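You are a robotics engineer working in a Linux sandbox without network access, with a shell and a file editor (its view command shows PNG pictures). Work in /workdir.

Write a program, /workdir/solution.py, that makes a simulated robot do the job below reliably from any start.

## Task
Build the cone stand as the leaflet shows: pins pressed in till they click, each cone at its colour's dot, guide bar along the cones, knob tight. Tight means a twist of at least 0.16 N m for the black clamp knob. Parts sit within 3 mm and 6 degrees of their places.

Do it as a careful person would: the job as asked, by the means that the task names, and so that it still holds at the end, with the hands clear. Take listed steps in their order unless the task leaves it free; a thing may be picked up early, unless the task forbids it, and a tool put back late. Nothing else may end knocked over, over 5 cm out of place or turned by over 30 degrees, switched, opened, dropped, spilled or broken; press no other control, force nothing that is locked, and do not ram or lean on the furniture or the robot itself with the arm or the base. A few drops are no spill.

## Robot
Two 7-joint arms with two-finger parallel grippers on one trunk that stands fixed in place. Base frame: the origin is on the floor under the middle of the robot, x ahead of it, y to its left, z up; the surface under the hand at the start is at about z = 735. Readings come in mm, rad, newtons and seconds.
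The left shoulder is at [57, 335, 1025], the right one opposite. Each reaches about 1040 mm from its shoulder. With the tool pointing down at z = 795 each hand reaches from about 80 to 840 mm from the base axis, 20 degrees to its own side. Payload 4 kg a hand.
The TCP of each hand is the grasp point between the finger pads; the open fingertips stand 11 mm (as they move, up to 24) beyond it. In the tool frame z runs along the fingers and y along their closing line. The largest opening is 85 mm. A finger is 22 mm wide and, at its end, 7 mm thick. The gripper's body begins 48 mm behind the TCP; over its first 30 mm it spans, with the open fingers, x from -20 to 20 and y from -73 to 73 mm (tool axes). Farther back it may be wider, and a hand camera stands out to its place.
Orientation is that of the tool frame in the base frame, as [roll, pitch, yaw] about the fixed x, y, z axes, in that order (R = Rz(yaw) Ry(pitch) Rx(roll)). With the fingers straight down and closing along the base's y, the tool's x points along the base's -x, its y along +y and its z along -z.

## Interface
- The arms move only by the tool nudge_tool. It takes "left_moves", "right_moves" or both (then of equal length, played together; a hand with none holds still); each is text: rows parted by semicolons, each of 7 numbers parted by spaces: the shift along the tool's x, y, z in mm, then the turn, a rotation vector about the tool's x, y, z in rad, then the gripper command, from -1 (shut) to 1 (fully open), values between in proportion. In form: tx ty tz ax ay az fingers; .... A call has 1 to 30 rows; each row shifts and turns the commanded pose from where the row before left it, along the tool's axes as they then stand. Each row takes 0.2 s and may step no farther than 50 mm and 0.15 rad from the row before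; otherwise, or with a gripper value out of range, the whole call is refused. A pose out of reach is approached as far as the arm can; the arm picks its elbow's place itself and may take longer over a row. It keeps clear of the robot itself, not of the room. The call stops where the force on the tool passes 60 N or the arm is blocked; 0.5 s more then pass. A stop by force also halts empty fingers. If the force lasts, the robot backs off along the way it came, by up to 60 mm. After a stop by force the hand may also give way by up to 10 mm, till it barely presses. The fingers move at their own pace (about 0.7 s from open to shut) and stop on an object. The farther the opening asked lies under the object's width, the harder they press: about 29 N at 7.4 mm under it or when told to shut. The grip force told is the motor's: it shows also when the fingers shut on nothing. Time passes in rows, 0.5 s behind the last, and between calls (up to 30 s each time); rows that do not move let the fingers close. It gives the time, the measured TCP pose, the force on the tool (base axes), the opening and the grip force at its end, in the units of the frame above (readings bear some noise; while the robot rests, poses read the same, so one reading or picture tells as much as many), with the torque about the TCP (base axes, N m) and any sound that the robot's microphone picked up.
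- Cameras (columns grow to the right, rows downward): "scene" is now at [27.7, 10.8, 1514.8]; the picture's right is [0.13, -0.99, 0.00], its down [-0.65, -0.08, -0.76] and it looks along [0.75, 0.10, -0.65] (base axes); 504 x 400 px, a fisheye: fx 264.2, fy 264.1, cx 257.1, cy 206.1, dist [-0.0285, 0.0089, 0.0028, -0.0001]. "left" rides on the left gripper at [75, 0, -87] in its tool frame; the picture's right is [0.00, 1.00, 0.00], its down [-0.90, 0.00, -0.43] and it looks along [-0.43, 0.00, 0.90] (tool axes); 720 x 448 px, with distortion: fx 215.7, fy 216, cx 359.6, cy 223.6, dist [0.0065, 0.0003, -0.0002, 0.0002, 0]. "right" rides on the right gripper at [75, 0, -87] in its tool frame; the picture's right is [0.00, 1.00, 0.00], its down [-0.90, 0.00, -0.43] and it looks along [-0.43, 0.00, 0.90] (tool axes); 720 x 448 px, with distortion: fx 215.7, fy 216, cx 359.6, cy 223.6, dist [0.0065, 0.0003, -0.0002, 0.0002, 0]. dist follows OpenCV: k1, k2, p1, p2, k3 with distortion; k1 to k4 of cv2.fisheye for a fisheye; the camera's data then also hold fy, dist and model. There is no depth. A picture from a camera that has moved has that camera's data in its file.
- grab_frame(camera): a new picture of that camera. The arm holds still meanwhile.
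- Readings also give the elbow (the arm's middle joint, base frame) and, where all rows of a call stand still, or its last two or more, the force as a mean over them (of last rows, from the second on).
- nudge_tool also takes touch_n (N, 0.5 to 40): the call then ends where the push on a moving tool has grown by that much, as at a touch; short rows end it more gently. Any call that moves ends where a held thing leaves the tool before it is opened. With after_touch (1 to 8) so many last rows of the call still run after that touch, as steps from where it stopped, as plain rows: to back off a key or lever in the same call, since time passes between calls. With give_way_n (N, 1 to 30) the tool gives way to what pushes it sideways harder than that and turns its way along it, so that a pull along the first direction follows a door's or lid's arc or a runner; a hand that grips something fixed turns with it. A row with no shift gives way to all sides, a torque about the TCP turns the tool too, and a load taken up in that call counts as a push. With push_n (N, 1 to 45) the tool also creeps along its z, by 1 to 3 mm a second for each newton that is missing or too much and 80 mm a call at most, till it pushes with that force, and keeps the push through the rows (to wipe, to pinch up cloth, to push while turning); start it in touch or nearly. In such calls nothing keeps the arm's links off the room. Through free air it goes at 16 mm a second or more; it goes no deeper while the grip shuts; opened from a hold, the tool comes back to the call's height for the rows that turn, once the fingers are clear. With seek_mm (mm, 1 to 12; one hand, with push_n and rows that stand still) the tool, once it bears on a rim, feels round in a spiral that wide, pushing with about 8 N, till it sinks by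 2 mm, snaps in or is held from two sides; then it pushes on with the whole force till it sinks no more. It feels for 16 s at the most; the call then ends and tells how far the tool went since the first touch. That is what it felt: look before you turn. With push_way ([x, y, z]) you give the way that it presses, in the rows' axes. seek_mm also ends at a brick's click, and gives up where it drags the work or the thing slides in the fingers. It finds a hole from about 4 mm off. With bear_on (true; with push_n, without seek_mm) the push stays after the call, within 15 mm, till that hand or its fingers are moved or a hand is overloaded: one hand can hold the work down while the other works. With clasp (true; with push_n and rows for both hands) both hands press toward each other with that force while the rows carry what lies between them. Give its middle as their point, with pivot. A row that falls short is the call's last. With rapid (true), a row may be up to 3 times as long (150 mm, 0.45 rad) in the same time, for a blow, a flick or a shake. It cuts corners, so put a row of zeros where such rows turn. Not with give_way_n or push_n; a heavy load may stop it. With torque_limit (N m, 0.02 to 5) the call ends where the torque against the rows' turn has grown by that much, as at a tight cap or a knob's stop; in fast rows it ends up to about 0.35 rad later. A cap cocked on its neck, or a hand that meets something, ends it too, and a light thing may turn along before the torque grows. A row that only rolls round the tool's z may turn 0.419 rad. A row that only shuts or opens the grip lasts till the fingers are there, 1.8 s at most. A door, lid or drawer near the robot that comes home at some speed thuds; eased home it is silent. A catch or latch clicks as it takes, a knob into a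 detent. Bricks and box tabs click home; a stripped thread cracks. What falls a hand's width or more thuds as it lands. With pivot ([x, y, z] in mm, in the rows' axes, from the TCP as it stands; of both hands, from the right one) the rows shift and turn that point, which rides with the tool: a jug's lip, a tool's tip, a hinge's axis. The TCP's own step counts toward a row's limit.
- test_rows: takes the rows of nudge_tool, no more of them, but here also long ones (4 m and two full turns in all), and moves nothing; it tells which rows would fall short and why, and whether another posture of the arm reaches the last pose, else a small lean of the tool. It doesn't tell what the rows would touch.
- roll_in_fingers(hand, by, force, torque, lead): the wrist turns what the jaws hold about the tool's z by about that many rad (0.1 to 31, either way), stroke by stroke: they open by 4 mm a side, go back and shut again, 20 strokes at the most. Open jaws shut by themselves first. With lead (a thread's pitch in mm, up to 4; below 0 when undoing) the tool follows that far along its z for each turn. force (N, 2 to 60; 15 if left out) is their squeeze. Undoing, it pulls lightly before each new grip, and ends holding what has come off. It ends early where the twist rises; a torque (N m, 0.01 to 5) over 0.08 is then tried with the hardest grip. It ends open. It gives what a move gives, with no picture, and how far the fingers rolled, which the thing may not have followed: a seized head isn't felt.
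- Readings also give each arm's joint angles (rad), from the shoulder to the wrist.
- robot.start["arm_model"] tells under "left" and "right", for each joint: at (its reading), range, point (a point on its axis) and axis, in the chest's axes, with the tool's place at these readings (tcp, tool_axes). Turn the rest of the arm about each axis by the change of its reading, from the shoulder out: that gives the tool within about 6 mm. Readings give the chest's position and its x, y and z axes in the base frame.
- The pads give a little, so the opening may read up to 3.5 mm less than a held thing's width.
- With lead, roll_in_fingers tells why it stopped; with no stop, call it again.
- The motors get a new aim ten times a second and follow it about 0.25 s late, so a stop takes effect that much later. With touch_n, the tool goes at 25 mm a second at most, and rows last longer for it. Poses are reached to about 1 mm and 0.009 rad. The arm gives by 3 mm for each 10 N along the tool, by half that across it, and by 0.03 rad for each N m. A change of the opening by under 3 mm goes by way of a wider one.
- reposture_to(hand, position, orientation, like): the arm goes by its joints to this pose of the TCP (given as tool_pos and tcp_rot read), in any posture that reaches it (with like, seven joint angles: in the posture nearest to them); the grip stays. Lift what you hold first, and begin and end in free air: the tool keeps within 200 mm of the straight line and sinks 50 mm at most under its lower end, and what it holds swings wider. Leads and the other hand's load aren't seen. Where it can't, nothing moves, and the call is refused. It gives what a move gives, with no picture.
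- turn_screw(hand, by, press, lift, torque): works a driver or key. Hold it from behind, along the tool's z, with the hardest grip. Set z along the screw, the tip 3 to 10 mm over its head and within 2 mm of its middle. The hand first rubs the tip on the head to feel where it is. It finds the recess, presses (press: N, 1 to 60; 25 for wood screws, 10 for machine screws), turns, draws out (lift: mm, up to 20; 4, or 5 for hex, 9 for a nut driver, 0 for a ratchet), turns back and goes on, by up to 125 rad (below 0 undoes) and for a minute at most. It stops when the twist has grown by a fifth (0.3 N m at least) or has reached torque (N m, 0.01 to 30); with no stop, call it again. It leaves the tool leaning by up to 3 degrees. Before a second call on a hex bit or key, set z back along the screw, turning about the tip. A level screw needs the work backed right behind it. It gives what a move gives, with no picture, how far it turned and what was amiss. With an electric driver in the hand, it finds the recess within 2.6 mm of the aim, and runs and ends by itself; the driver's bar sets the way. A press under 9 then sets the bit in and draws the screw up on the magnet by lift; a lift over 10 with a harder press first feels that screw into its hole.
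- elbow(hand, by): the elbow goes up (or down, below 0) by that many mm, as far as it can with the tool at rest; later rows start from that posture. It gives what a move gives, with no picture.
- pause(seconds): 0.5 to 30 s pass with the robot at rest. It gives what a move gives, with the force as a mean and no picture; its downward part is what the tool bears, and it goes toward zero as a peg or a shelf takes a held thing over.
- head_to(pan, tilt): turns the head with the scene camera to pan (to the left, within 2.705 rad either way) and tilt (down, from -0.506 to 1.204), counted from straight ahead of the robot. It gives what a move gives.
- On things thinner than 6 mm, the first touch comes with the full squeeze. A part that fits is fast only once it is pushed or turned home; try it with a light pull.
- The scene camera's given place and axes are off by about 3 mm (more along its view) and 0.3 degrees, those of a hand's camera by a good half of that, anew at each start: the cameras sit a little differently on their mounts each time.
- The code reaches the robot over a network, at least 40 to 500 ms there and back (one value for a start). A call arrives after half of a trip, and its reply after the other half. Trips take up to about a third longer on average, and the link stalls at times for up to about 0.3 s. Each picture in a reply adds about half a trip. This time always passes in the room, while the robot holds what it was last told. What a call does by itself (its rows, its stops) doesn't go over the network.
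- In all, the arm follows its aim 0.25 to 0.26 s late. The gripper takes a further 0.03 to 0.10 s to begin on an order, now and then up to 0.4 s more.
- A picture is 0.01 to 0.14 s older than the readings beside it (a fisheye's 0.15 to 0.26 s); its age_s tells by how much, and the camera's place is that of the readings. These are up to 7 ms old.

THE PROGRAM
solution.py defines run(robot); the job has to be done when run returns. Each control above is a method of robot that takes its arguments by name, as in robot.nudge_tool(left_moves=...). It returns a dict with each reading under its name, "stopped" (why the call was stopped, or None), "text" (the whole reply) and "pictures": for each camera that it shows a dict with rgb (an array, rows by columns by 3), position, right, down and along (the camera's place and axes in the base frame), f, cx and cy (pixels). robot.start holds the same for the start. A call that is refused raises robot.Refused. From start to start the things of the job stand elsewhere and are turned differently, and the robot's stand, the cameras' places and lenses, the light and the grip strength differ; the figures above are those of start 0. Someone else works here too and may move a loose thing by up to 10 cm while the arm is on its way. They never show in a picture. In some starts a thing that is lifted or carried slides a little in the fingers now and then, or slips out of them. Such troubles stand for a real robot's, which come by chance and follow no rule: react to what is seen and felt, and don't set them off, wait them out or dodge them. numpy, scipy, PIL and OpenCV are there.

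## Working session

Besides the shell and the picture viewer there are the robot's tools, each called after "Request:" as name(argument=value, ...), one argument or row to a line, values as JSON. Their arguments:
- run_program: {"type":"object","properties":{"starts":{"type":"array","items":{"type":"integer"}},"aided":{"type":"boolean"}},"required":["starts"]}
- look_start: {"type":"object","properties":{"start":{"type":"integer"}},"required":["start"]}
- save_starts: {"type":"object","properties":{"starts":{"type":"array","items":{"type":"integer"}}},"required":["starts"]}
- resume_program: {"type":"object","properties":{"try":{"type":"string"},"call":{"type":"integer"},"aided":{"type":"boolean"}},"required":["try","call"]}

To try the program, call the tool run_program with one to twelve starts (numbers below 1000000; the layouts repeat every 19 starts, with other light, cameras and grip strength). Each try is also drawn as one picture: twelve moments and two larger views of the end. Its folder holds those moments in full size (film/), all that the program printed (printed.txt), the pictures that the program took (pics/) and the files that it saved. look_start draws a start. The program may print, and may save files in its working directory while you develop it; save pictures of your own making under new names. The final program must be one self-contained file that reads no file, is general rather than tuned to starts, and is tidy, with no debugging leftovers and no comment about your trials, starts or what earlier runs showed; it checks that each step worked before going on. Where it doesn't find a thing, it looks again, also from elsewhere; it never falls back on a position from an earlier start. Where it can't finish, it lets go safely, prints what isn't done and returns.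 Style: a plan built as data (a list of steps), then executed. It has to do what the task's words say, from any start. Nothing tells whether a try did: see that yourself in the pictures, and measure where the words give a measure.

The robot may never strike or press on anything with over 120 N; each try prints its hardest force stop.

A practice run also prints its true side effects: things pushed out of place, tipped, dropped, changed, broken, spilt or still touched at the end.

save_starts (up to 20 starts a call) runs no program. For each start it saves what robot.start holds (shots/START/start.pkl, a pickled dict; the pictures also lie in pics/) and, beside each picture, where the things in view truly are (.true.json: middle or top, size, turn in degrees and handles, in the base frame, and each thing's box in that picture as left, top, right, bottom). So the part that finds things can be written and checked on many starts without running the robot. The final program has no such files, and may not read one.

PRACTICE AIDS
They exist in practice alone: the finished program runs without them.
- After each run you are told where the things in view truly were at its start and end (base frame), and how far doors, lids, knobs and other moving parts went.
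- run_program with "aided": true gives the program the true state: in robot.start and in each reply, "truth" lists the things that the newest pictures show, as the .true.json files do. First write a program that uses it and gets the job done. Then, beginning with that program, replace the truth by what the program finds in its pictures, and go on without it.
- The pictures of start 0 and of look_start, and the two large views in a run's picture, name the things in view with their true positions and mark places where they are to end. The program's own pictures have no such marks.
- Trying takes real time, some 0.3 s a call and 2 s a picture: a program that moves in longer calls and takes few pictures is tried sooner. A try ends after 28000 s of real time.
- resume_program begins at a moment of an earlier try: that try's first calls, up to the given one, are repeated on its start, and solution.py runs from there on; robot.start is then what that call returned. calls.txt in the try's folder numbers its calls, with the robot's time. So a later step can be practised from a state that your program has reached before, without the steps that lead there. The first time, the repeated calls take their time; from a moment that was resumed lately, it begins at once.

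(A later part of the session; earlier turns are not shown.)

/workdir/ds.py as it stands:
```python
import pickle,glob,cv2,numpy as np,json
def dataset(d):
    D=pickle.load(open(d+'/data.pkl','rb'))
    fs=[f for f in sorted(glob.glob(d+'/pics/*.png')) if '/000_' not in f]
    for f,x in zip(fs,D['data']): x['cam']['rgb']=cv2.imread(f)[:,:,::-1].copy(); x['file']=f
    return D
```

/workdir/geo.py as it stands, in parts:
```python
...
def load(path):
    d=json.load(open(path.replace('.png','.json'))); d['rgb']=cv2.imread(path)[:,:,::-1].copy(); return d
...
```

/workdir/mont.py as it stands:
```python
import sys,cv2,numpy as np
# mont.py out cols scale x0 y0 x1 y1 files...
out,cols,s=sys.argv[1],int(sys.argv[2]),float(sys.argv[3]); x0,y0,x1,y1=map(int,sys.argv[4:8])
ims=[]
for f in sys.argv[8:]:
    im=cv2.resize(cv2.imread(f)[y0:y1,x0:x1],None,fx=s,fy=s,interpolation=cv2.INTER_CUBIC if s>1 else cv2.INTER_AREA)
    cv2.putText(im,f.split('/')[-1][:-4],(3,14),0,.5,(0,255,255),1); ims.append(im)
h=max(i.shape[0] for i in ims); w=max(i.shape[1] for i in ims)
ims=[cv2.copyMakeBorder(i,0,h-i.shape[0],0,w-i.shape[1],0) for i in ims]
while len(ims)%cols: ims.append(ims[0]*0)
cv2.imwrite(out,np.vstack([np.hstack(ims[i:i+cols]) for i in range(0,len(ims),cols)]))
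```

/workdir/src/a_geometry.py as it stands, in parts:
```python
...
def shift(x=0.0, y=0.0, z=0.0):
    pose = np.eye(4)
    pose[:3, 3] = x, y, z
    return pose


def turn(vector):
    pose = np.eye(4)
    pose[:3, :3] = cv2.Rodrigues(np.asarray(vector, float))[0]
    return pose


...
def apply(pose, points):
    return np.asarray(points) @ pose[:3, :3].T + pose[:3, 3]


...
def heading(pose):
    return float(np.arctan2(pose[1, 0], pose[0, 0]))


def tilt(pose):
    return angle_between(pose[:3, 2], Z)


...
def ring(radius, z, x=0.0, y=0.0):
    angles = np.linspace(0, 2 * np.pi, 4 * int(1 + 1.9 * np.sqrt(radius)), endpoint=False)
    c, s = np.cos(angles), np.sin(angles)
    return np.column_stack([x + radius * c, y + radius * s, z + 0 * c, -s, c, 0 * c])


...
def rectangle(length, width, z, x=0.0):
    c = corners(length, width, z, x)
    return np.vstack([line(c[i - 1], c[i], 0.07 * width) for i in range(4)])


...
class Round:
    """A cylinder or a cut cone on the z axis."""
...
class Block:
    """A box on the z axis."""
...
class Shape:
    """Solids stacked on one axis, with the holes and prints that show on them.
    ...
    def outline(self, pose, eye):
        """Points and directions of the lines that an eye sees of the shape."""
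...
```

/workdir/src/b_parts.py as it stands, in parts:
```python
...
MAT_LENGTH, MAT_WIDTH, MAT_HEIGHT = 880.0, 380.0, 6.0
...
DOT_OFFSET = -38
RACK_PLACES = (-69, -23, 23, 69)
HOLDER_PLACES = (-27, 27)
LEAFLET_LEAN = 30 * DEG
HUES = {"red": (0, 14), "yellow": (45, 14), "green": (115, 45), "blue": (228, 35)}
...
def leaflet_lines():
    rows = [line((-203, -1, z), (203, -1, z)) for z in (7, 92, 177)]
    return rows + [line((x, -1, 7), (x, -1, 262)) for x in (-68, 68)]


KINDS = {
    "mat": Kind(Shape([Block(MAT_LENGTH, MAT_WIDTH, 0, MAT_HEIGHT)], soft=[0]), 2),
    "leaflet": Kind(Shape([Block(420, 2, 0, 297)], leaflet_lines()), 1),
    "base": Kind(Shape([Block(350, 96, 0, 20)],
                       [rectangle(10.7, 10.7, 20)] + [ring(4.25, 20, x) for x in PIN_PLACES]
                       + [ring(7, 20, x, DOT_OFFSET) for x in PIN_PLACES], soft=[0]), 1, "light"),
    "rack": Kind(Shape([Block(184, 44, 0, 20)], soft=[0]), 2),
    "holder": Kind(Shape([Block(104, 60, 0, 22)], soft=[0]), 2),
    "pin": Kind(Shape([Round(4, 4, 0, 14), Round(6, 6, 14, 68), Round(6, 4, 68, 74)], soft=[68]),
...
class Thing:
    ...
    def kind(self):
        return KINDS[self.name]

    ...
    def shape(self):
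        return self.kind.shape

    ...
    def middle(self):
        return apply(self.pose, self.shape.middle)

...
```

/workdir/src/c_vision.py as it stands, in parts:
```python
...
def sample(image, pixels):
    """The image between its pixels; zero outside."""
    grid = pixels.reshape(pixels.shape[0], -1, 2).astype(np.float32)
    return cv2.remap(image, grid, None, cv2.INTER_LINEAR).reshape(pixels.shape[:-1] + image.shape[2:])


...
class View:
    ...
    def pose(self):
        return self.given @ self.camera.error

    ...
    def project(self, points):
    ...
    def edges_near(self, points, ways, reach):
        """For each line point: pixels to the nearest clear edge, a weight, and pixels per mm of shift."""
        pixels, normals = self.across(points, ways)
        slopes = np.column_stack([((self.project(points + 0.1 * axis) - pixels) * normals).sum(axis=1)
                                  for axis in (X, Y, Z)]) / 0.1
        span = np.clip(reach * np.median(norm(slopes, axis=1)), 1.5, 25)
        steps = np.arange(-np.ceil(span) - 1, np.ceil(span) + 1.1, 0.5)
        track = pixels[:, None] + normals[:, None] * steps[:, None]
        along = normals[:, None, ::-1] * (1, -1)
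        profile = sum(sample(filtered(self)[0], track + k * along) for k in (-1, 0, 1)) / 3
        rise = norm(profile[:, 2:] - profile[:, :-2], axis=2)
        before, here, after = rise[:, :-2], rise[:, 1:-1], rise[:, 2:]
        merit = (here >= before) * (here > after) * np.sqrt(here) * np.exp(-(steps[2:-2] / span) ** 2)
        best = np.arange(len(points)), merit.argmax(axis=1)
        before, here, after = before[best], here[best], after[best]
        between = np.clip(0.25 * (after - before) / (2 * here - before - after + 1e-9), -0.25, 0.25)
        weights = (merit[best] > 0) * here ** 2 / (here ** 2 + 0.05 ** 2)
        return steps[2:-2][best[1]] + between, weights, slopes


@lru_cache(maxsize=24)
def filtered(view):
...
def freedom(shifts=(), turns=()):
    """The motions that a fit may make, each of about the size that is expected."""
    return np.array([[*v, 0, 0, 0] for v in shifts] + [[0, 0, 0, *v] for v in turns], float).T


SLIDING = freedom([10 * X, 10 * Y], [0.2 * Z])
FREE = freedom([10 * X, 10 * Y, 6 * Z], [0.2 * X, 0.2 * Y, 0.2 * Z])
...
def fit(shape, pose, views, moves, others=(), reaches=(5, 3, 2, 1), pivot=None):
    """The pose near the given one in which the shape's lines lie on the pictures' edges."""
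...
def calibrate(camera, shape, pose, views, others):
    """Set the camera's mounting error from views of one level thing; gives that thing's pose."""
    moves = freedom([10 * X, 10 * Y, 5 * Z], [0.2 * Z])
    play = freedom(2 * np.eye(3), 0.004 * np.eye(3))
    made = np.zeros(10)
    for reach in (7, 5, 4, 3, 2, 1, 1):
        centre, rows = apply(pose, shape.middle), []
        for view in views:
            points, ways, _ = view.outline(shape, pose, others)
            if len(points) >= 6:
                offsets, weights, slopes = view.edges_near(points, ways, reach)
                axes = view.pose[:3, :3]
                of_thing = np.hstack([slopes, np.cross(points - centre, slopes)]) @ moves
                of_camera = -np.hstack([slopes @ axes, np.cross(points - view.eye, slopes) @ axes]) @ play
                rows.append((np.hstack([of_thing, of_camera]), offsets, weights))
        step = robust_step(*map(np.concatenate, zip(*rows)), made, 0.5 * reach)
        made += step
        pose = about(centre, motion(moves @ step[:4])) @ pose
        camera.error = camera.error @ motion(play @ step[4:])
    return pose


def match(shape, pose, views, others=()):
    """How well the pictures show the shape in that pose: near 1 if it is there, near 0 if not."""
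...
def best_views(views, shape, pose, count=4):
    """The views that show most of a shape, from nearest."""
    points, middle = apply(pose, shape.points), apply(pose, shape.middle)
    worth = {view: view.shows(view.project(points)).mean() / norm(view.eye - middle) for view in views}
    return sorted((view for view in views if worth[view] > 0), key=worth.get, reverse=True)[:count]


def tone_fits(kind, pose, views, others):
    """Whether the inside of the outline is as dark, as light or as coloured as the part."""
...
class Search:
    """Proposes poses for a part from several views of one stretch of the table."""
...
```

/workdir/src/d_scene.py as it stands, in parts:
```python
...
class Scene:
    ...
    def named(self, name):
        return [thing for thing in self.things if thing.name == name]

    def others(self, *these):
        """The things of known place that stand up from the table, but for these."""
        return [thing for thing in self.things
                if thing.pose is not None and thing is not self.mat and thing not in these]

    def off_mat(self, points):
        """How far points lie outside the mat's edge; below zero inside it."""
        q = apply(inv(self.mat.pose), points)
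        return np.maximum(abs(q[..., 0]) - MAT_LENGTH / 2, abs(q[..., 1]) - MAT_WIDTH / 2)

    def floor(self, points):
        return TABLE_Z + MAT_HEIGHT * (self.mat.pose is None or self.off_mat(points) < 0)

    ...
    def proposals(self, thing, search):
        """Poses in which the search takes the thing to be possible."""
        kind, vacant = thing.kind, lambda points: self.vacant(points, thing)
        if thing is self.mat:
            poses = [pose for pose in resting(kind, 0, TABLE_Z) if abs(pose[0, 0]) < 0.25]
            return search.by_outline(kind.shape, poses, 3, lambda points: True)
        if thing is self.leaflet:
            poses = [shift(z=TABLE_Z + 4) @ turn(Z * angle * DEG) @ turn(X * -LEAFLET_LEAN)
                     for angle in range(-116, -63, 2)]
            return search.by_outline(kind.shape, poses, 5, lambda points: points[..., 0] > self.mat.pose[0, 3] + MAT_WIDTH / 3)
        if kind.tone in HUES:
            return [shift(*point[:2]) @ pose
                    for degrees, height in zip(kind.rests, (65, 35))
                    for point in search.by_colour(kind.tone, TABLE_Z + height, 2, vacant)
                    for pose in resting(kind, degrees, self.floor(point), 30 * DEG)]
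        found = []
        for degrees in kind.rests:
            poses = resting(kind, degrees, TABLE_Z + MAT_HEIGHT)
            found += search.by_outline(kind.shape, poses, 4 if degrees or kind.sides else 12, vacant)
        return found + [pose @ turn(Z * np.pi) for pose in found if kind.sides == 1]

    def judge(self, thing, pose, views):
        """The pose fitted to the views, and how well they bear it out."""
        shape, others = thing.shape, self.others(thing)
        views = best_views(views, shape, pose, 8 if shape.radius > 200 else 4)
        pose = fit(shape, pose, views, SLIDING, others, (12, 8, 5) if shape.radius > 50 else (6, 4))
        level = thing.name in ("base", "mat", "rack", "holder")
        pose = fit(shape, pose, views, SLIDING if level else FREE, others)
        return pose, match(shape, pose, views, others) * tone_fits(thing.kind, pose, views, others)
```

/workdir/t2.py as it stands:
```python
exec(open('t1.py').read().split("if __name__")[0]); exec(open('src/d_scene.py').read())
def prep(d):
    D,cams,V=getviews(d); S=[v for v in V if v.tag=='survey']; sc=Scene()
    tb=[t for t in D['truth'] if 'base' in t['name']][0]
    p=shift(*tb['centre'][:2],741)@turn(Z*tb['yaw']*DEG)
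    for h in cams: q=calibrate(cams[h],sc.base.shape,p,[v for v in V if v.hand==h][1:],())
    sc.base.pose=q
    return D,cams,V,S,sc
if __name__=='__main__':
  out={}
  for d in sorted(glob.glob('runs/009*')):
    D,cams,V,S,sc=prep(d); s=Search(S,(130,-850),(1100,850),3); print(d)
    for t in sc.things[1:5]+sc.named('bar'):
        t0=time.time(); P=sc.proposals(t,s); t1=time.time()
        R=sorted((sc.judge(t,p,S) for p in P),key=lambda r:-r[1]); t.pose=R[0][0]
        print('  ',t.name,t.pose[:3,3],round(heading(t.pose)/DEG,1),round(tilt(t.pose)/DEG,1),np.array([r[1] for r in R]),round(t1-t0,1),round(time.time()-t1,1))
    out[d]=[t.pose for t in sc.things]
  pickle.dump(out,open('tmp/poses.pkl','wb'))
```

View /workdir/tmp/m.png

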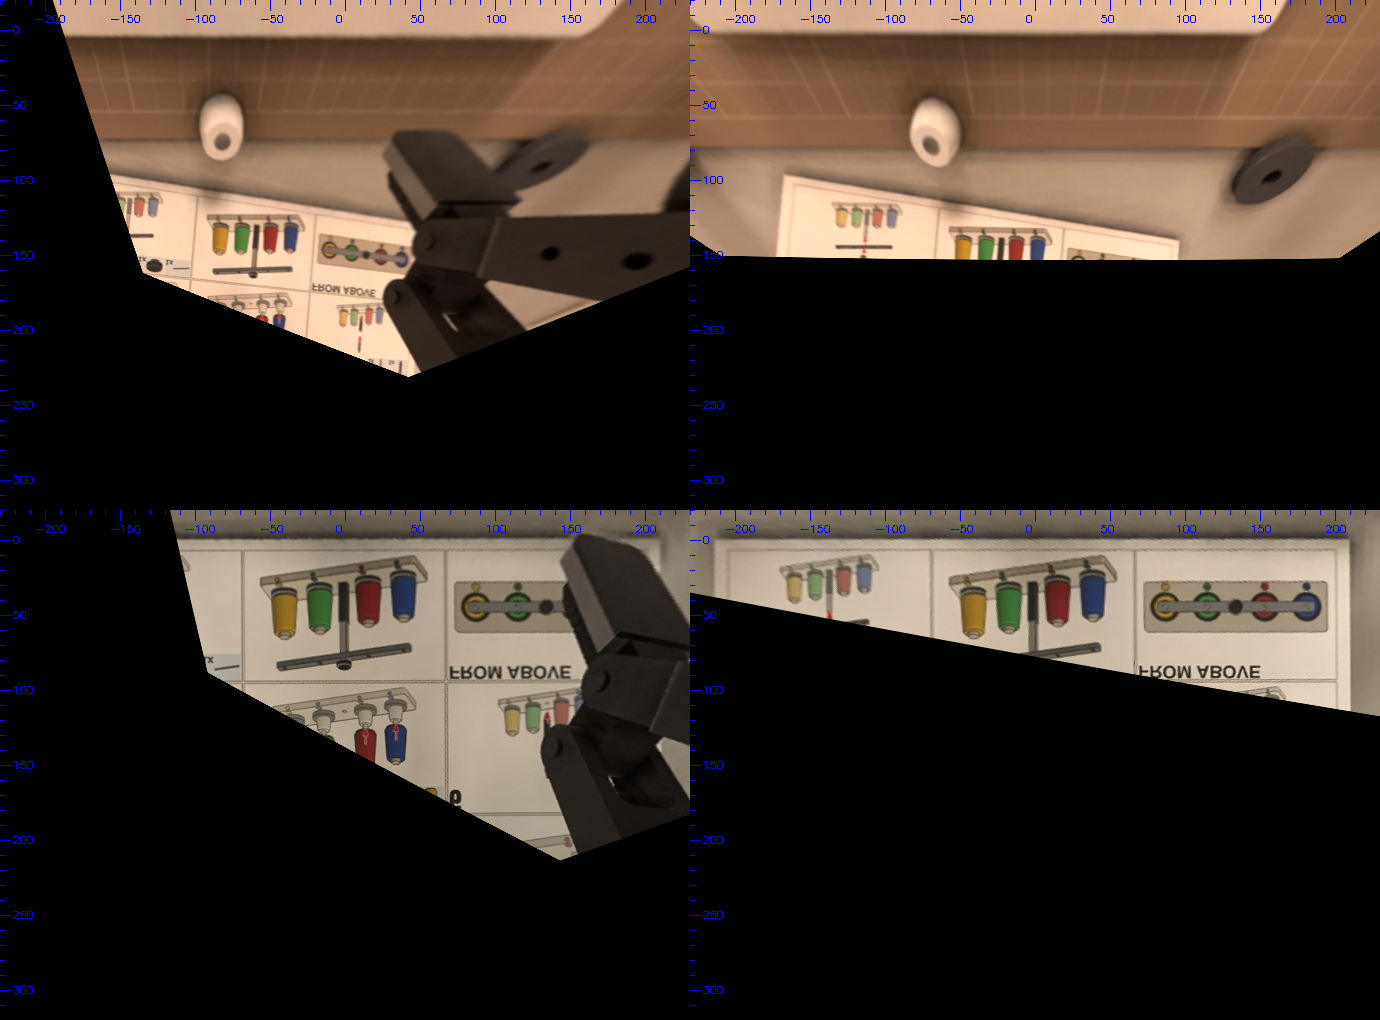

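```bash
cd /workdir && python - <<'E'
s=open('src/d_scene.py').read()
s=s.replace("poses, 5, lambda points: points[..., 0] > self.mat.pose[0, 3] + MAT_WIDTH / 3)","poses, 16,\n                                     lambda points: points[..., 0] > self.mat.pose[0, 3] + MAT_WIDTH / 2 + 10)")
s=s.replace("""        return pose, match(shape, pose, views, others) * tone_fits(thing.kind, pose, views, others)
""","""        scores = [match(KINDS[name].shape, pose @ place, views, others)
                  * tone_fits(KINDS[name], pose @ place, views, others)
                  for name, place in [(thing.name, np.eye(4))] + STOCK.get(thing.name, [])]
        return pose, np.mean(scores)
""")
open('src/d_scene.py','w').write(s)
s=open('src/b_parts.py').read()
s=s.replace("""RACK_PLACES = (-69, -23, 23, 69)
HOLDER_PLACES = (-27, 27)
""","""STOCK = {"rack": [("pin", shift(x, 0, 8)) for x in (-69, -23, 23, 69)],
         "holder": [("lower mast", shift(-27, 0, 9)), ("upper mast", shift(27, 0, 9))]}
""")
s=s.replace("Block(104, 60, 0, 22)], soft=[0]), 2)","Block(104, 60, 0, 22)], soft=[0]), 1)")
s=s.replace("""(-203, -1, z), (203, -1, z)) for z in (7, 92, 177)]""","""(-202, -1, z), (202, -1, z)) for z in (7, 94.5, 182)]""").replace("(x, -1, 262)) for x in (-68, 68)]","(x, -1, 262)) for x in (-202, -68, 68, 202)]")
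open('src/b_parts.py','w').write(s)
E
cat > t4.py <<'E'
exec(open('t2.py').read().split("\nif __name__")[0])
def truthname(n):
    for k in ('pad','insert','lower mast','upper mast','bar','knob','pin','base'):
        if k in n: return k
    return n.split()[0]+' cone'
def compare(t,truth):
    c=[x for x in truth if truthname(x['name'])==t.name]
    if not c: return t.middle
    x=min(c,key=lambda x:norm(x['centre']-t.middle)); return f"{t.middle-x['centre']} tilt {x['tilt']}"
if __name__=='__main__':
  out={}
  for d in sorted(glob.glob('runs/009*')):
    D,cams,V,S,sc=prep(d); s=Search(S,(130,-850),(1100,850),3); print(d); T0=time.time()
    for t in sc.things[1:]:
        if t.pose is not None: continue
        t0=time.time(); P=sc.proposals(t,s); t1=time.time()
        R=sorted((sc.judge(t,p,S) for p in P),key=lambda r:-r[1]); t.pose=R[0][0]
        for n,p in STOCK.get(t.name,[]): [x for x in sc.named(n) if x.pose is None][0].pose=t.pose@p
        alt=[r[1] for r in R if norm(apply(r[0],t.shape.middle)-t.middle)>8]
        print('  ',t.name,compare(t,D['truth']),round(tilt(t.pose)/DEG),round(R[0][1],2),np.array(alt[:1]))
    out[d]=[t.pose for t in sc.things]; print(time.time()-T0)
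  pickle.dump(out,open('tmp/poses.pkl','wb'))
E
python t4.py
```

```text
runs/009_start20
   mat [ 564.89 -109.64  738.  ] 0 0.64 [0.52]
   leaflet [894.22 -99.43 866.31] 33 0.65 [0.45]
   rack [460.2 -14.6 751. ] 0 0.5 [0.16]
   holder [ 465.3  -374.55  752.  ] 0 0.58 [0.1]
   bar [ 0.2   0.59 -0.46] tilt 0 0 0.88 [0.39]
   red cone [0.54 0.2  3.2 ] tilt 0 1 0.71 [0.2]
   yellow cone [-0.2   0.21  1.16] tilt 0 0 0.68 [0.17]
   green cone [ -1.02   5.68 -28.23] tilt 11 89 0.23 [0.21]
   blue cone [0.45 0.   0.71] tilt 0 1 0.68 [0.27]
   pad [ 0.63 -0.93  0.23] tilt 0 3 0.89 [0.87]
   pad [ 0.26  0.87 -0.34] tilt 0 3 0.87 [0.83]
   pad [-0.17 -0.24  0.06] tilt 0 2 0.83 [0.8]
   pad [ 0.49  0.69 -0.42] tilt 0 2 0.8 [0.32]
   insert [0.2  0.71 0.73] tilt 0 1 0.85 [0.81]
   insert [ 0.01  0.42 -0.5 ] tilt 17 18 0.81 [0.76]
   insert [0.64 0.72 0.44] tilt 0 1 0.76 [0.53]
   insert [1.34 0.34 1.22] tilt 0 1 0.53 [0.52]
   knob [ 477.05 -567.13  742.83] 3 0.72 [0.34]
19.807301998138428
runs/009_start22
   mat [466.44 -10.66 738.  ] 0 0.69 [0.58]
   leaflet [756.1  -10.36 868.17] 28 0.61 [0.38]
   rack [360.37  84.33 751.  ] 0 0.53 [0.19]
   holder [ 365.35 -276.    752.  ] 0 0.53 [0.18]
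   bar [ 0.49 -0.18 -1.07] tilt 0 1 0.86 [0.39]
   red cone [ 2.25 -0.7  -0.25] tilt 0 1 0.69 [0.17]
   yellow cone [0.35 0.68 0.65] tilt 0 1 0.66 [0.19]
   green cone [-0.77 -1.36 -4.59] tilt 0 0 0.39 [0.2]
   blue cone [ 0.6  -0.8  -0.63] tilt 10 7 0.49 [0.24]
   pad [ 0.05  0.58 -1.56] tilt 0 2 0.87 [0.85]
   pad [ 0.48 -0.12 -1.15] tilt 0 1 0.85 [0.83]
   pad [ 2.15 -0.16 -0.76] tilt 0 3 0.83 [0.82]
   pad [ 1.4   0.48 -0.55] tilt 0 1 0.82 [0.27]
   insert [-0.03 -0.15  0.6 ] tilt 0 1 0.85 [0.84]
   insert [ 0.74 -0.07 -0.3 ] tilt 0 2 0.84 [0.84]
   insert [ 0.56 -0.1   0.46] tilt 0 1 0.84 [0.8]
   insert [ 0.23  0.32 -0.44] tilt 0 1 0.8 [0.44]
   knob [ 315.79 -460.33  746.3 ] 13 0.66 [0.36]
19.650734186172485
runs/009_start23
   mat [ 567.12 -113.34  738.  ] 0 0.67 [0.54]
   leaflet [881.28 -37.57 866.78] 29 0.59 [0.42]
   rack [461.51 -15.71 751.  ] 0 0.34 [0.12]
   holder [ 465.5  -375.16  752.  ] 0 0.51 [0.17]
   bar [ 1.22 -0.24 -1.81] tilt 0 4 0.84 [0.38]
   red cone [ 1.12 -0.76  1.06] tilt 0 1 0.71 [0.13]
   yellow cone [-0.08 -0.14  0.43] tilt 0 0 0.7 [0.18]
   green cone [ 2.39 -0.78 -3.15] tilt 94 94 0.72 [0.18]
   blue cone [ 1.2  -0.5  -0.21] tilt 0 1 0.67 [0.2]
   pad [ 2.58 -0.12 -3.04] tilt 0 4 0.85 [0.8]
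   pad [ 2.38 -0.23 -2.82] tilt 0 5 0.85 [0.8]
   pad [ 0.74 -0.47 -2.  ] tilt 0 3 0.8 [0.77]
   pad [ 0.45 -0.16 -2.7 ] tilt 12 11 0.77 [0.77]
   insert [ 0.04 -0.07  0.51] tilt 0 1 0.85 [0.76]
   insert [ 0.39 -0.41 -1.  ] tilt 0 1 0.76 [0.73]
   insert [ 0.97 -0.29 -0.38] tilt 0 2 0.73 [0.54]
   insert [ 1.44 -0.13  2.66] tilt 0 5 0.54 [0.51]
   knob [ 0.97 -0.31 -1.38] tilt 0 2 0.68 [0.35]
19.193711280822754
runs/009_start24
   mat [367.9   38.17 738.  ] 0 0.73 [0.6]
   leaflet [699.12 105.32 865.98] 30 0.64 [0.37]
   rack [260.71 134.22 751.  ] 0 0.52 [0.19]
   holder [ 265.46 -225.    752.  ] 0 0.58 [0.27]
   bar [ 0.39 -0.52 -0.18] tilt 0 0 0.87 [0.39]
   red cone [ 1.17 -0.73  1.  ] tilt 0 1 0.7 [0.15]
   yellow cone [ 0.   -0.05  0.31] tilt 0 0 0.66 [0.2]
   green cone [ 0.52 -0.6   0.02] tilt 0 1 0.64 [0.15]
   blue cone [ 0.12 -1.27  0.68] tilt 0 1 0.71 [0.16]
   pad [ 0.44 -0.26 -0.9 ] tilt 0 2 0.81 [0.78]
   pad [-0.22 -0.03 -1.96] tilt 0 1 0.78 [0.76]
   pad [ 0.33 -1.11 -1.66] tilt 0 0 0.76 [0.73]
   pad [ 0.64  0.42 -2.07] tilt 0 1 0.73 [0.33]
   insert [-0.04 -1.02  0.76] tilt 0 1 0.86 [0.85]
   insert [0.22 0.01 1.38] tilt 0 0 0.85 [0.82]
   insert [ 0.15 -0.41  0.1 ] tilt 0 1 0.83 [0.79]
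   insert [-0.64 -0.66 -0.81] tilt 0 1 0.79 [0.24]
   knob [ 287.39 -411.14  741.24] 9 0.7 [0.18]
20.244418144226074
runs/009_start26
   mat [466.53  39.44 738.  ] 0 0.64 [0.52]
   leaflet [785.68  54.81 868.11] 29 0.57 [0.38]
   rack [360.35 134.87 751.  ] 0 0.45 [0.12]
   holder [ 364.29 -224.57  752.  ] 0 0.36 [0.28]
   bar [ 0.14 -0.06  0.31] tilt 0 2 0.86 [0.39]
   red cone [-0.87  0.41  0.09] tilt 94 94 0.67 [0.15]
   yellow cone [-0.96  0.72  2.82] tilt 0 1 0.66 [0.2]
   green cone [ 0.61 -0.02  0.89] tilt 0 1 0.62 [0.13]
   blue cone [-0.88 -0.62  1.85] tilt 0 2 0.66 [0.2]
   pad [-0.71  0.63 -0.79] tilt 0 1 0.81 [0.8]
   pad [-0.8  -0.68 -0.12] tilt 0 1 0.8 [0.76]
   pad [-0.16 -0.71  1.12] tilt 0 2 0.76 [0.73]
   pad [-0.96 -0.07 -0.65] tilt 7 7 0.73 [0.]
   insert [-0.36  0.43  0.76] tilt 17 17 0.84 [0.83]
   insert [ 0.8  -0.44 -0.46] tilt 0 3 0.83 [0.8]
   insert [-0.05 -0.03  0.26] tilt 0 2 0.8 [0.79]
   insert [-0.21  0.41  1.66] tilt 17 18 0.79 [0.38]
   knob [ 306.26 -388.88  749.41] 1 0.64 [0.39]
18.643607139587402
runs/009_start27
   mat [465.88  39.08 738.  ] 0 0.64 [0.52]
   leaflet [800.59  58.01 867.63] 29 0.59 [0.43]
   rack [359.95 134.35 751.  ] 0 0.5 [0.17]
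   holder [ 364.9 -225.9  752. ] 0 0.57 [0.12]
   bar [-0.01 -0.06 -0.46] tilt 0 0 0.87 [0.44]
   red cone [ 0.28 -0.07 -0.69] tilt 0 2 0.68 [0.16]
   yellow cone [-0.63  0.19  0.29] tilt 0 1 0.66 [0.17]
   green cone [-0.39 -0.37  1.65] tilt 0 0 0.64 [0.16]
   blue cone [-0.8   0.32 -0.35] tilt 94 93 0.76 [0.09]
   pad [-0.36 -0.65 -0.36] tilt 7 9 0.87 [0.79]
   pad [ 0.11  0.25 -1.81] tilt 13 14 0.79 [0.75]
   pad [ 0.27 -0.56 -0.84] tilt 7 10 0.75 [0.73]
   pad [ 0.4  -0.35 -3.19] tilt 12 11 0.73 [0.44]
   insert [-0.31  0.18  1.13] tilt 0 1 0.82 [0.82]
   insert [0.46 0.15 0.21] tilt 0 2 0.82 [0.78]
   insert [-0.22 -0.36  0.01] tilt 0 1 0.78 [0.77]
   insert [-0.18 -0.25 -0.86] tilt 19 20 0.77 [0.35]
   knob [ 305.59 -319.76  746.33] 6 0.64 [0.38]
19.587389707565308
runs/009_start31
   mat [516.57 -61.18 738.  ] 0 0.68 [0.52]
   leaflet [827.98 -25.08 868.07] 30 0.64 [0.37]
   rack [410.45  35.05 751.  ] 0 0.51 [0.11]
   holder [ 415.36 -325.37  752.  ] 0 0.54 [0.13]
   bar [ 0.73 -0.03 -1.39] tilt 0 2 0.88 [0.39]
   red cone [-0.   -1.29 -0.52] tilt 78 84 0.6 [0.47]
   yellow cone [ 1.02 -0.4  -1.83] tilt 9 8 0.55 [0.22]
   green cone [1.19 0.27 0.86] tilt 0 0 0.59 [0.14]
   blue cone [ 1.14 -0.06 -1.48] tilt 0 0 0.7 [0.19]
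   pad [-0.21  0.53  0.72] tilt 0 2 0.8 [0.79]
   pad [-0.03 -0.04 -0.88] tilt 0 1 0.79 [0.78]
   pad [ 0.28 -0.04 -0.41] tilt 0 2 0.78 [0.67]
   pad [ 1.15 -0.8  -0.04] tilt 0 3 0.67 [0.34]
   insert [ 0.36  0.32 -0.89] tilt 0 1 0.82 [0.8]
   insert [0.22 0.02 0.12] tilt 0 0 0.8 [0.8]
   insert [ 1.18  1.38 -2.86] tilt 0 1 0.8 [0.74]
   insert [ 1.08 -0.12 -2.61] tilt 14 16 0.74 [0.45]
   knob [ 361.99 -459.13  748.05] 7 0.73 [0.36]
19.30206322669983
runs/009_start35
   mat [515.05 -60.35 738.  ] 0 0.61 [0.43]
   leaflet [837.6   -1.39 868.45] 30 0.62 [0.41]
   rack [410.05  34.57 751.  ] 0 0.5 [0.28]
   holder [ 415.45 -325.33  752.  ] 0 0.55 [0.13]
   bar [ 0.41  0.31 -0.61] tilt 0 1 0.87 [0.39]
   red cone [ 0.09  0.49 -1.44] tilt 94 93 0.76 [0.16]
   yellow cone [0.61 1.24 0.4 ] tilt 0 1 0.66 [0.15]
   green cone [0.55 0.5  1.04] tilt 0 0 0.59 [0.23]
   blue cone [0.24 0.26 0.23] tilt 0 1 0.69 [0.11]
   pad [ 0.17  0.15 -0.97] tilt 0 2 0.86 [0.85]
   pad [ 0.28  0.03 -1.1 ] tilt 0 3 0.85 [0.81]
   pad [ 0.16  0.23 -1.41] tilt 0 2 0.81 [0.75]
   pad [ 0.86  0.23 -1.5 ] tilt 7 7 0.75 [0.29]
   insert [-0.07  0.31 -0.01] tilt 0 1 0.81 [0.77]
   insert [-0.21  0.45  0.29] tilt 0 1 0.77 [0.76]
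   insert [ 0.01  0.39 -0.28] tilt 0 0 0.76 [0.73]
   insert [-0.27  0.49 -0.06] tilt 0 1 0.73 [0.58]
   knob [ 359.73 -447.7   746.92] 2 0.72 [0.35]
18.7318012714386
```

```bash
cd /workdir && cat > t5.py <<'E'
exec(open('t4.py').read().split("\nif __name__")[0])
def crop(v,t,size=350,others=(),over=True):
    px=v.project(apply(t.pose,t.shape.points)); lo,hi=px.min(0),px.max(0); c=(lo+hi)/2; r=(hi-lo).max()*.62; s=size/(2*r)
    M=np.array([[s,0,size/2-s*c[0]],[0,s,size/2-s*c[1]]]); im=cv2.warpAffine(v.rgb,M,(size,size),flags=cv2.INTER_CUBIC)[:,:,::-1].copy()
    if t.kind.tone=='dark': im=np.uint8(255*(im/255)**.6)
    p,w,_=v.outline(t.shape,t.pose,others)
    if len(p) and over:
        for u in v.project(p)@M[:,:2].T+M[:,2]: cv2.circle(im,(int(u[0]*8),int(u[1]*8)),8,(255,255,0),-1,cv2.LINE_AA,3)
    return im
def grid(ims,c):
    ims=ims+[ims[0]*0]*(-len(ims)%c); return np.vstack([np.hstack(ims[i:i+c]) for i in range(0,len(ims),c)])
if __name__=='__main__':
  P=pickle.load(open('tmp/poses.pkl','rb')); L=[]
  for d in ['runs/009_start%d'%i for i in (20,22,24,35,31)]:
    D,cams,V,S,sc=prep(d)
    for t,p in zip(sc.things,P[d]):
        t.pose=p
    for t in sc.things[5:]:
        vs=best_views(V,t.shape,t.pose,5); t.pose=fit(t.shape,t.pose,vs,FREE,sc.others(t),(2,1))
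        for v in vs:
          if v.outline(t.shape,t.pose,sc.others(t))[2]>.8: L.append((t.name.split()[-1]+('L' if tilt(t.pose)>1 else ''),norm(v.eye-t.middle),v,t))
  ims=[]
  for n,k in [a.split(':') for a in sys.argv[1:]]:
    ims+=[crop(x[2],x[3]) for x in sorted([x for x in L if x[0]==n],key=lambda x:x[1])[:int(k)]]
  cv2.imwrite('tmp/m.png',grid(ims,4))
E
python t5.py cone:5 coneL:3 insert:3 knob:3 pad:2
```

```text
(no output)
```

View /workdir/tmp/m.png

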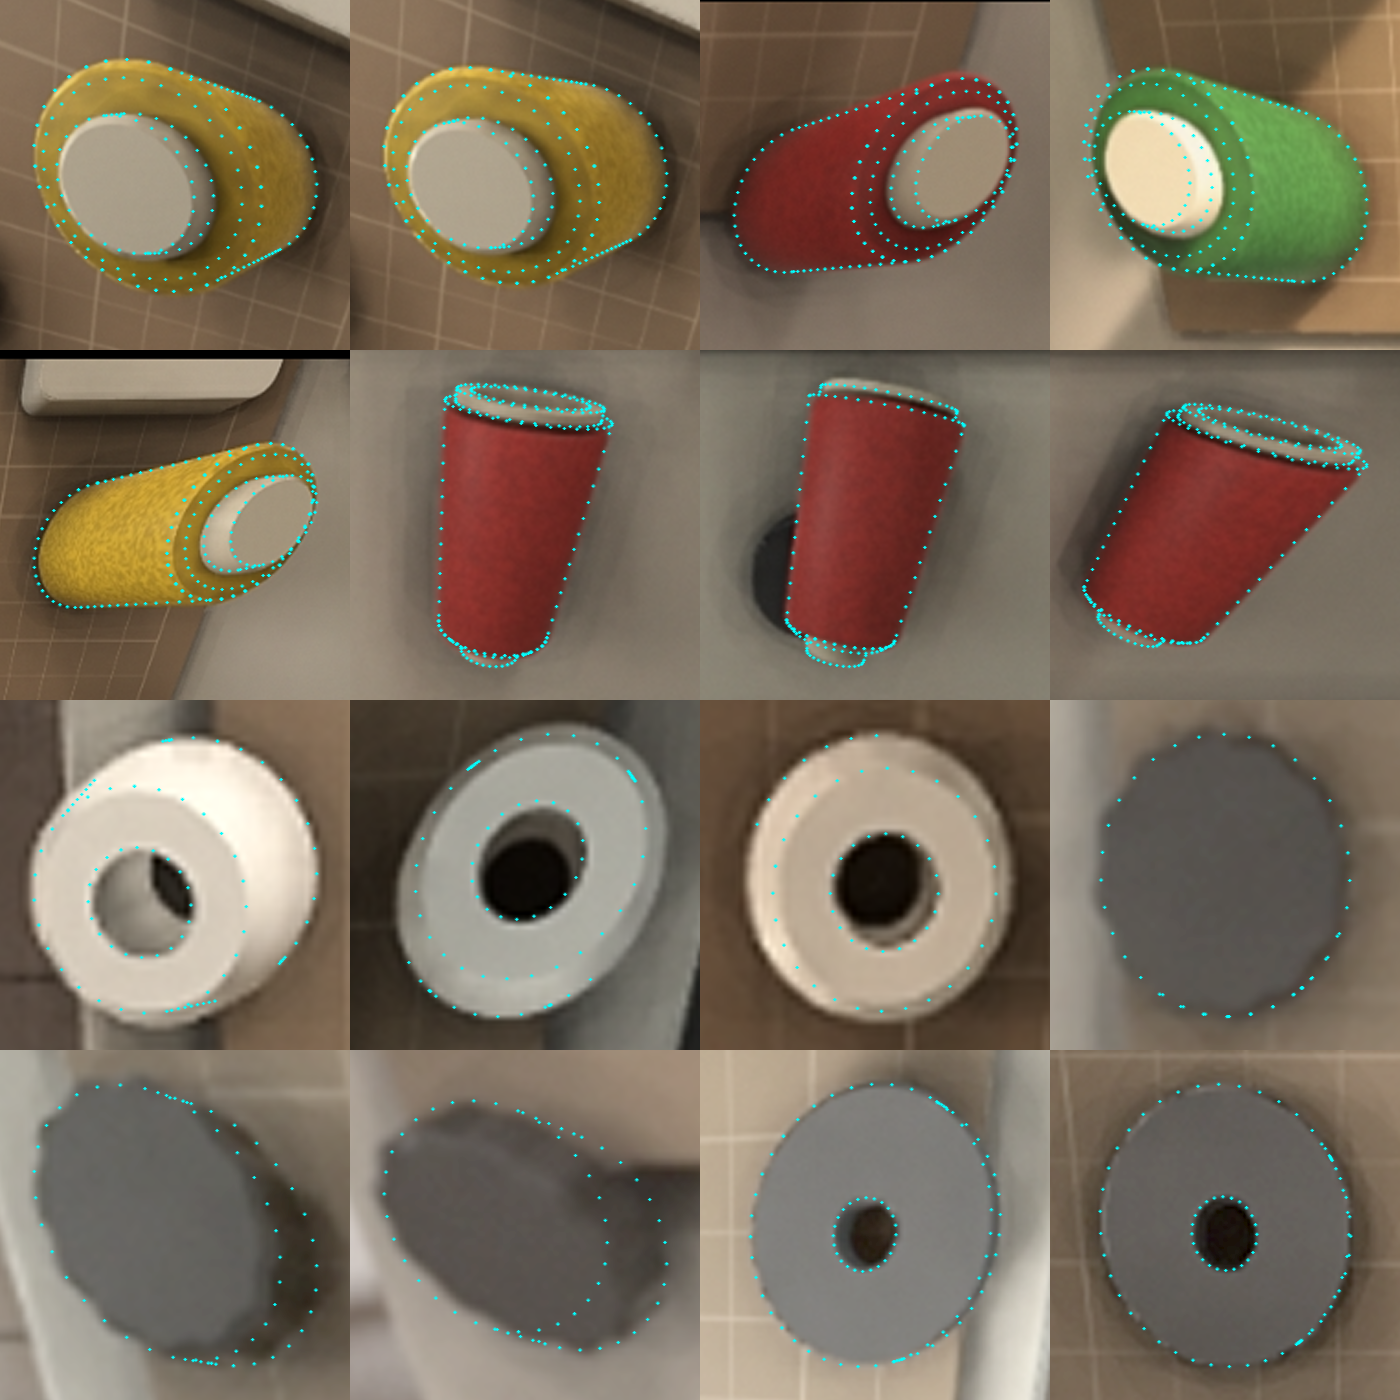

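```bash
cd /workdir && sed -i 's/moves = freedom(\[10 \* X, 10 \* Y, 5 \* Z\], \[0.2 \* Z\])/moves = freedom([10 * X, 10 * Y, 0.1 * Z], [0.2 * Z])/; s/@lru_cache(maxsize=24)/@lru_cache(maxsize=32)/' src/c_vision.py && cat > t6.py <<'E'
exec(open('t5.py').read().split("\nif __name__")[0])
filtered=lru_cache(None)(filtered.__wrapped__)
P=pickle.load(open('tmp/poses.pkl','rb')); L={}
for d in ['runs/009_start%d'%i for i in (20,24,35,31,27)]:
    D,cams,V,S,sc=prep(d)
    for t,p in zip(sc.things,P[d]): t.pose=p
    for t in sc.things[5:]:
        if 'cone' in t.name and 'green' in t.name and '20' in d: continue
        vs=best_views(V,t.shape,t.pose,5); p=t.pose; mv=FREE
        if t.name in('pin','lower mast','upper mast'): mv=freedom([2*X,2*Y])
        elif tilt(p)<4*DEG and abs(sc.off_mat(t.middle))>15: p=shift(*t.middle[:2],sc.floor(t.middle))@turn(Z*heading(p)); mv=SLIDING
        L.setdefault('cone' if 'cone' in t.name else t.name,[]).append([fit(t.shape,p,vs,mv,sc.others(t),(3,2,1)),vs,mv,[o for o in sc.others(t) if norm(o.middle-t.middle)<90]])
def cost(n,sh,keep=False):
    r=[]
    for s in L[n][:12]:
        p,vs,mv,o=s; p=fit(sh,p,vs,mv,o,(1.5,))
        if keep: s[0]=p
        for v in vs:
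            a,w,_=v.outline(sh,p,o)
            if len(a)>5: of,we,_=v.edges_near(a,w,1); r.append(we/(1+(of/.6)**2))
    return np.concatenate(r).mean()
M={'cone':(lambda a,b,c,d,e,f,g,h:Shape([Round(a,a,0,b),Round(c,d,b,e),Round(f,g,e,96)],[ring(h,0)]),[24,5,27.5,21,87,12.5,11.3,19.5]),
'insert':(lambda a,b,c,d:Shape([Round(a,a,0,b),Round(a,c,b,34)],[ring(d,34)],soft=[b]),[17.5,7,13.4,6.5]),
'knob':(lambda a,b,c:Shape([Round(8,8,0,b),Round(a,a,b,c)]),[15,9,18]),
'pad':(lambda a,b,c:Shape([Round(a,a,0,b)],[ring(c,b)]),[28,12,7.25]),
'pin':(lambda a,b,c,d:Shape([Round(4,4,0,14),Round(a,a,14,b),Round(a,c,b,d)],soft=[b]),[6,68,4,74]),
'bar':(lambda a,b,c,d,e:Shape([Block(a,b,0,e)],[rectangle(c,c,e)]+[ring(d,e,x) for x in PIN_PLACES],soft=[0]),[300,20,10.7,4.5,12]),
}
for n in sys.argv[1:]:
    f,x=M[n]; x=np.array(x,float); best=cost(n,f(*x),1); print(n,len(L[n]),best)
    for st in (1,.5,.25):
        for i in range(len(x)):
            for sg in(1,-1):
                while True:
                    y=x.copy(); y[i]+=sg*st; c=cost(n,f(*y)) if y[i]>0 else 0
                    if c<=best: break
                    x,best=y,c
        best=cost(n,f(*x),1); print('  ',x,best,flush=True)
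E
(python t6.py cone pad > tmp/a.txt & python t6.py insert knob pin bar > tmp/b.txt; wait); cat tmp/a.txt tmp/b.txt
```

```text
cone 19 0.4983927533872315
   [24.   7.  27.5 21.  87.  13.5 11.3 22.5] 0.5229448361222523
   [23.5  7.  27.5 21.  87.5 13.  11.8 22.5] 0.5356099551768032
   [23.5   7.25 27.25 20.75 87.5  13.   11.8  22.75] 0.5389555089176722
pad 20 0.5117412687916537
   [27.   12.    6.25] 0.5624425603853236
   [27.5  11.    6.25] 0.6093294154003445
   [27.5  11.    6.25] 0.6098284450456827
insert 20 0.5272951323872127
   [17.5 25.  13.4  5.5] 0.6500106954911307
   [17.5 26.5 13.4  5.5] 0.6511326526343867
   [17.5  26.5  13.4   5.75] 0.6519697212480258
knob 5 0.4831494432796966
   [15.  7. 17.] 0.5142066247062107
   [15.5  7.5 15.5] 0.5600068519912338
   [15.5   6.75 15.5 ] 0.5689076031272069
pin 20 0.4980506869491868
   [ 6. 67.  4. 74.] 0.49919653376576417
   [ 6.  67.   3.5 74. ] 0.5002751272796303
   [ 6.   68.25  3.75 74.  ] 0.5117931563760869
bar 5 0.7183955665515541
   [299.   21.    8.7   4.5  12. ] 0.7544196312623586
   [299.5  20.5   9.2   4.5  12. ] 0.7679417956266238
   [299.5   20.75   9.2    4.75  11.75] 0.7745687528946176
```

```bash
cd /workdir && python - <<'E'
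s=open('src/c_vision.py').read()
s=s.replace("""        profile = sum(sample(filtered(self)[0], track + k * along) for k in (-1, 0, 1)) / 3
        rise = norm(profile[:, 2:] - profile[:, :-2], axis=2)
""","""        profile = sum(np.exp(GAM*sample(filtered(self)[0], track + k * along)) for k in (-1, 0, 1))
        profile /= profile.mean(axis=1, keepdims=True)*GAM
        rise = norm(profile[:, 2:] - profile[:, :-2], axis=2)
""")
open('src/c_vision.py','w').write(s)
E
sed -i '1i import os; GAM=float(os.environ.get("GAM",1))' t1.py
(GAM=1 python t6.py insert pad bar knob cone > tmp/a.txt & GAM=2 python t6.py insert pad bar knob cone > tmp/b.txt; wait); cat tmp/a.txt tmp/b.txt; python mont.py tmp/m.png 3 2 250 130 480 380 runs/005_start0/pics/{079,092,099,116}_right.png runs/006_start0/pics/{239,247}_right.png
```

```text
insert 20 0.5906110148451025
   [17.5 25.  13.4  6.5] 0.6388446742736658
   [17.  26.5 13.4  6. ] 0.6844558690328472
   [17.25 26.25 13.15  6.  ] 0.7013291768071721
pad 20 0.5843859773511519
   [28.   12.    7.25] 0.584877572968919
   [27.5  12.    6.75] 0.6207754329235358
   [27.5  11.75  7.  ] 0.6306878577427439
bar 5 0.8146842552652729
   [300.   20.   10.7   4.5  12. ] 0.8146716227984788
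   [299.5  20.   10.2   4.5  12. ] 0.8198168851301746
   [299.75  20.25  10.2    4.5   12.  ] 0.8224958188939747
knob 5 0.4571865622954006
   [16.  8. 16.] 0.5410894444861772
   [15.5  6.5 16. ] 0.5748391422870646
   [15.75  6.5  16.  ] 0.5770222159962317
cone 19 0.5075616462523658
   [23.   7.  27.5 21.  87.  12.5 11.3 22.5] 0.5326847593384315
   [23.5  7.  27.5 21.  87.5 13.  11.3 22.5] 0.5422434177708196
   [23.5   7.25 27.5  20.75 87.5  12.75 11.3  22.75] 0.5458380216834824
insert 20 0.6036662344252686
   [17.5 17.  13.4  6.5] 0.6267934251958669
   [17.  20.5 12.9  6.5] 0.6750714093271435
   [17.   22.5  13.15  6.25] 0.6869872444188644
pad 20 0.5940017619806681
   [28.   12.    7.25] 0.5936924041983568
   [27.5  12.    7.25] 0.6159856388862421
   [27.5  12.25  7.25] 0.6178901959805867
bar 5 0.80393528464289
   [299.   20.   10.7   4.5  12. ] 0.8053288717073941
   [299.5  20.   11.2   4.5  12. ] 0.8085580181323619
   [299.5   19.75  10.95   4.5   12.25] 0.8143674721845471
knob 5 0.42319217968727924
   [16.  8. 17.] 0.5354578193036765
   [16.  7. 16.] 0.5519827969597212
   [16.  7. 16.] 0.5536898443898451
cone 19 0.49545361024361906
   [23.   7.  27.5 21.  88.  12.5 11.3 22.5] 0.5283704477817922
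   [23.   8.  27.5 21.5 88.  12.5 11.3 22. ] 0.5324938831513105
   [22.75  7.5  27.5  21.75 88.25 12.75 11.3  22.  ] 0.5390489816428695
```

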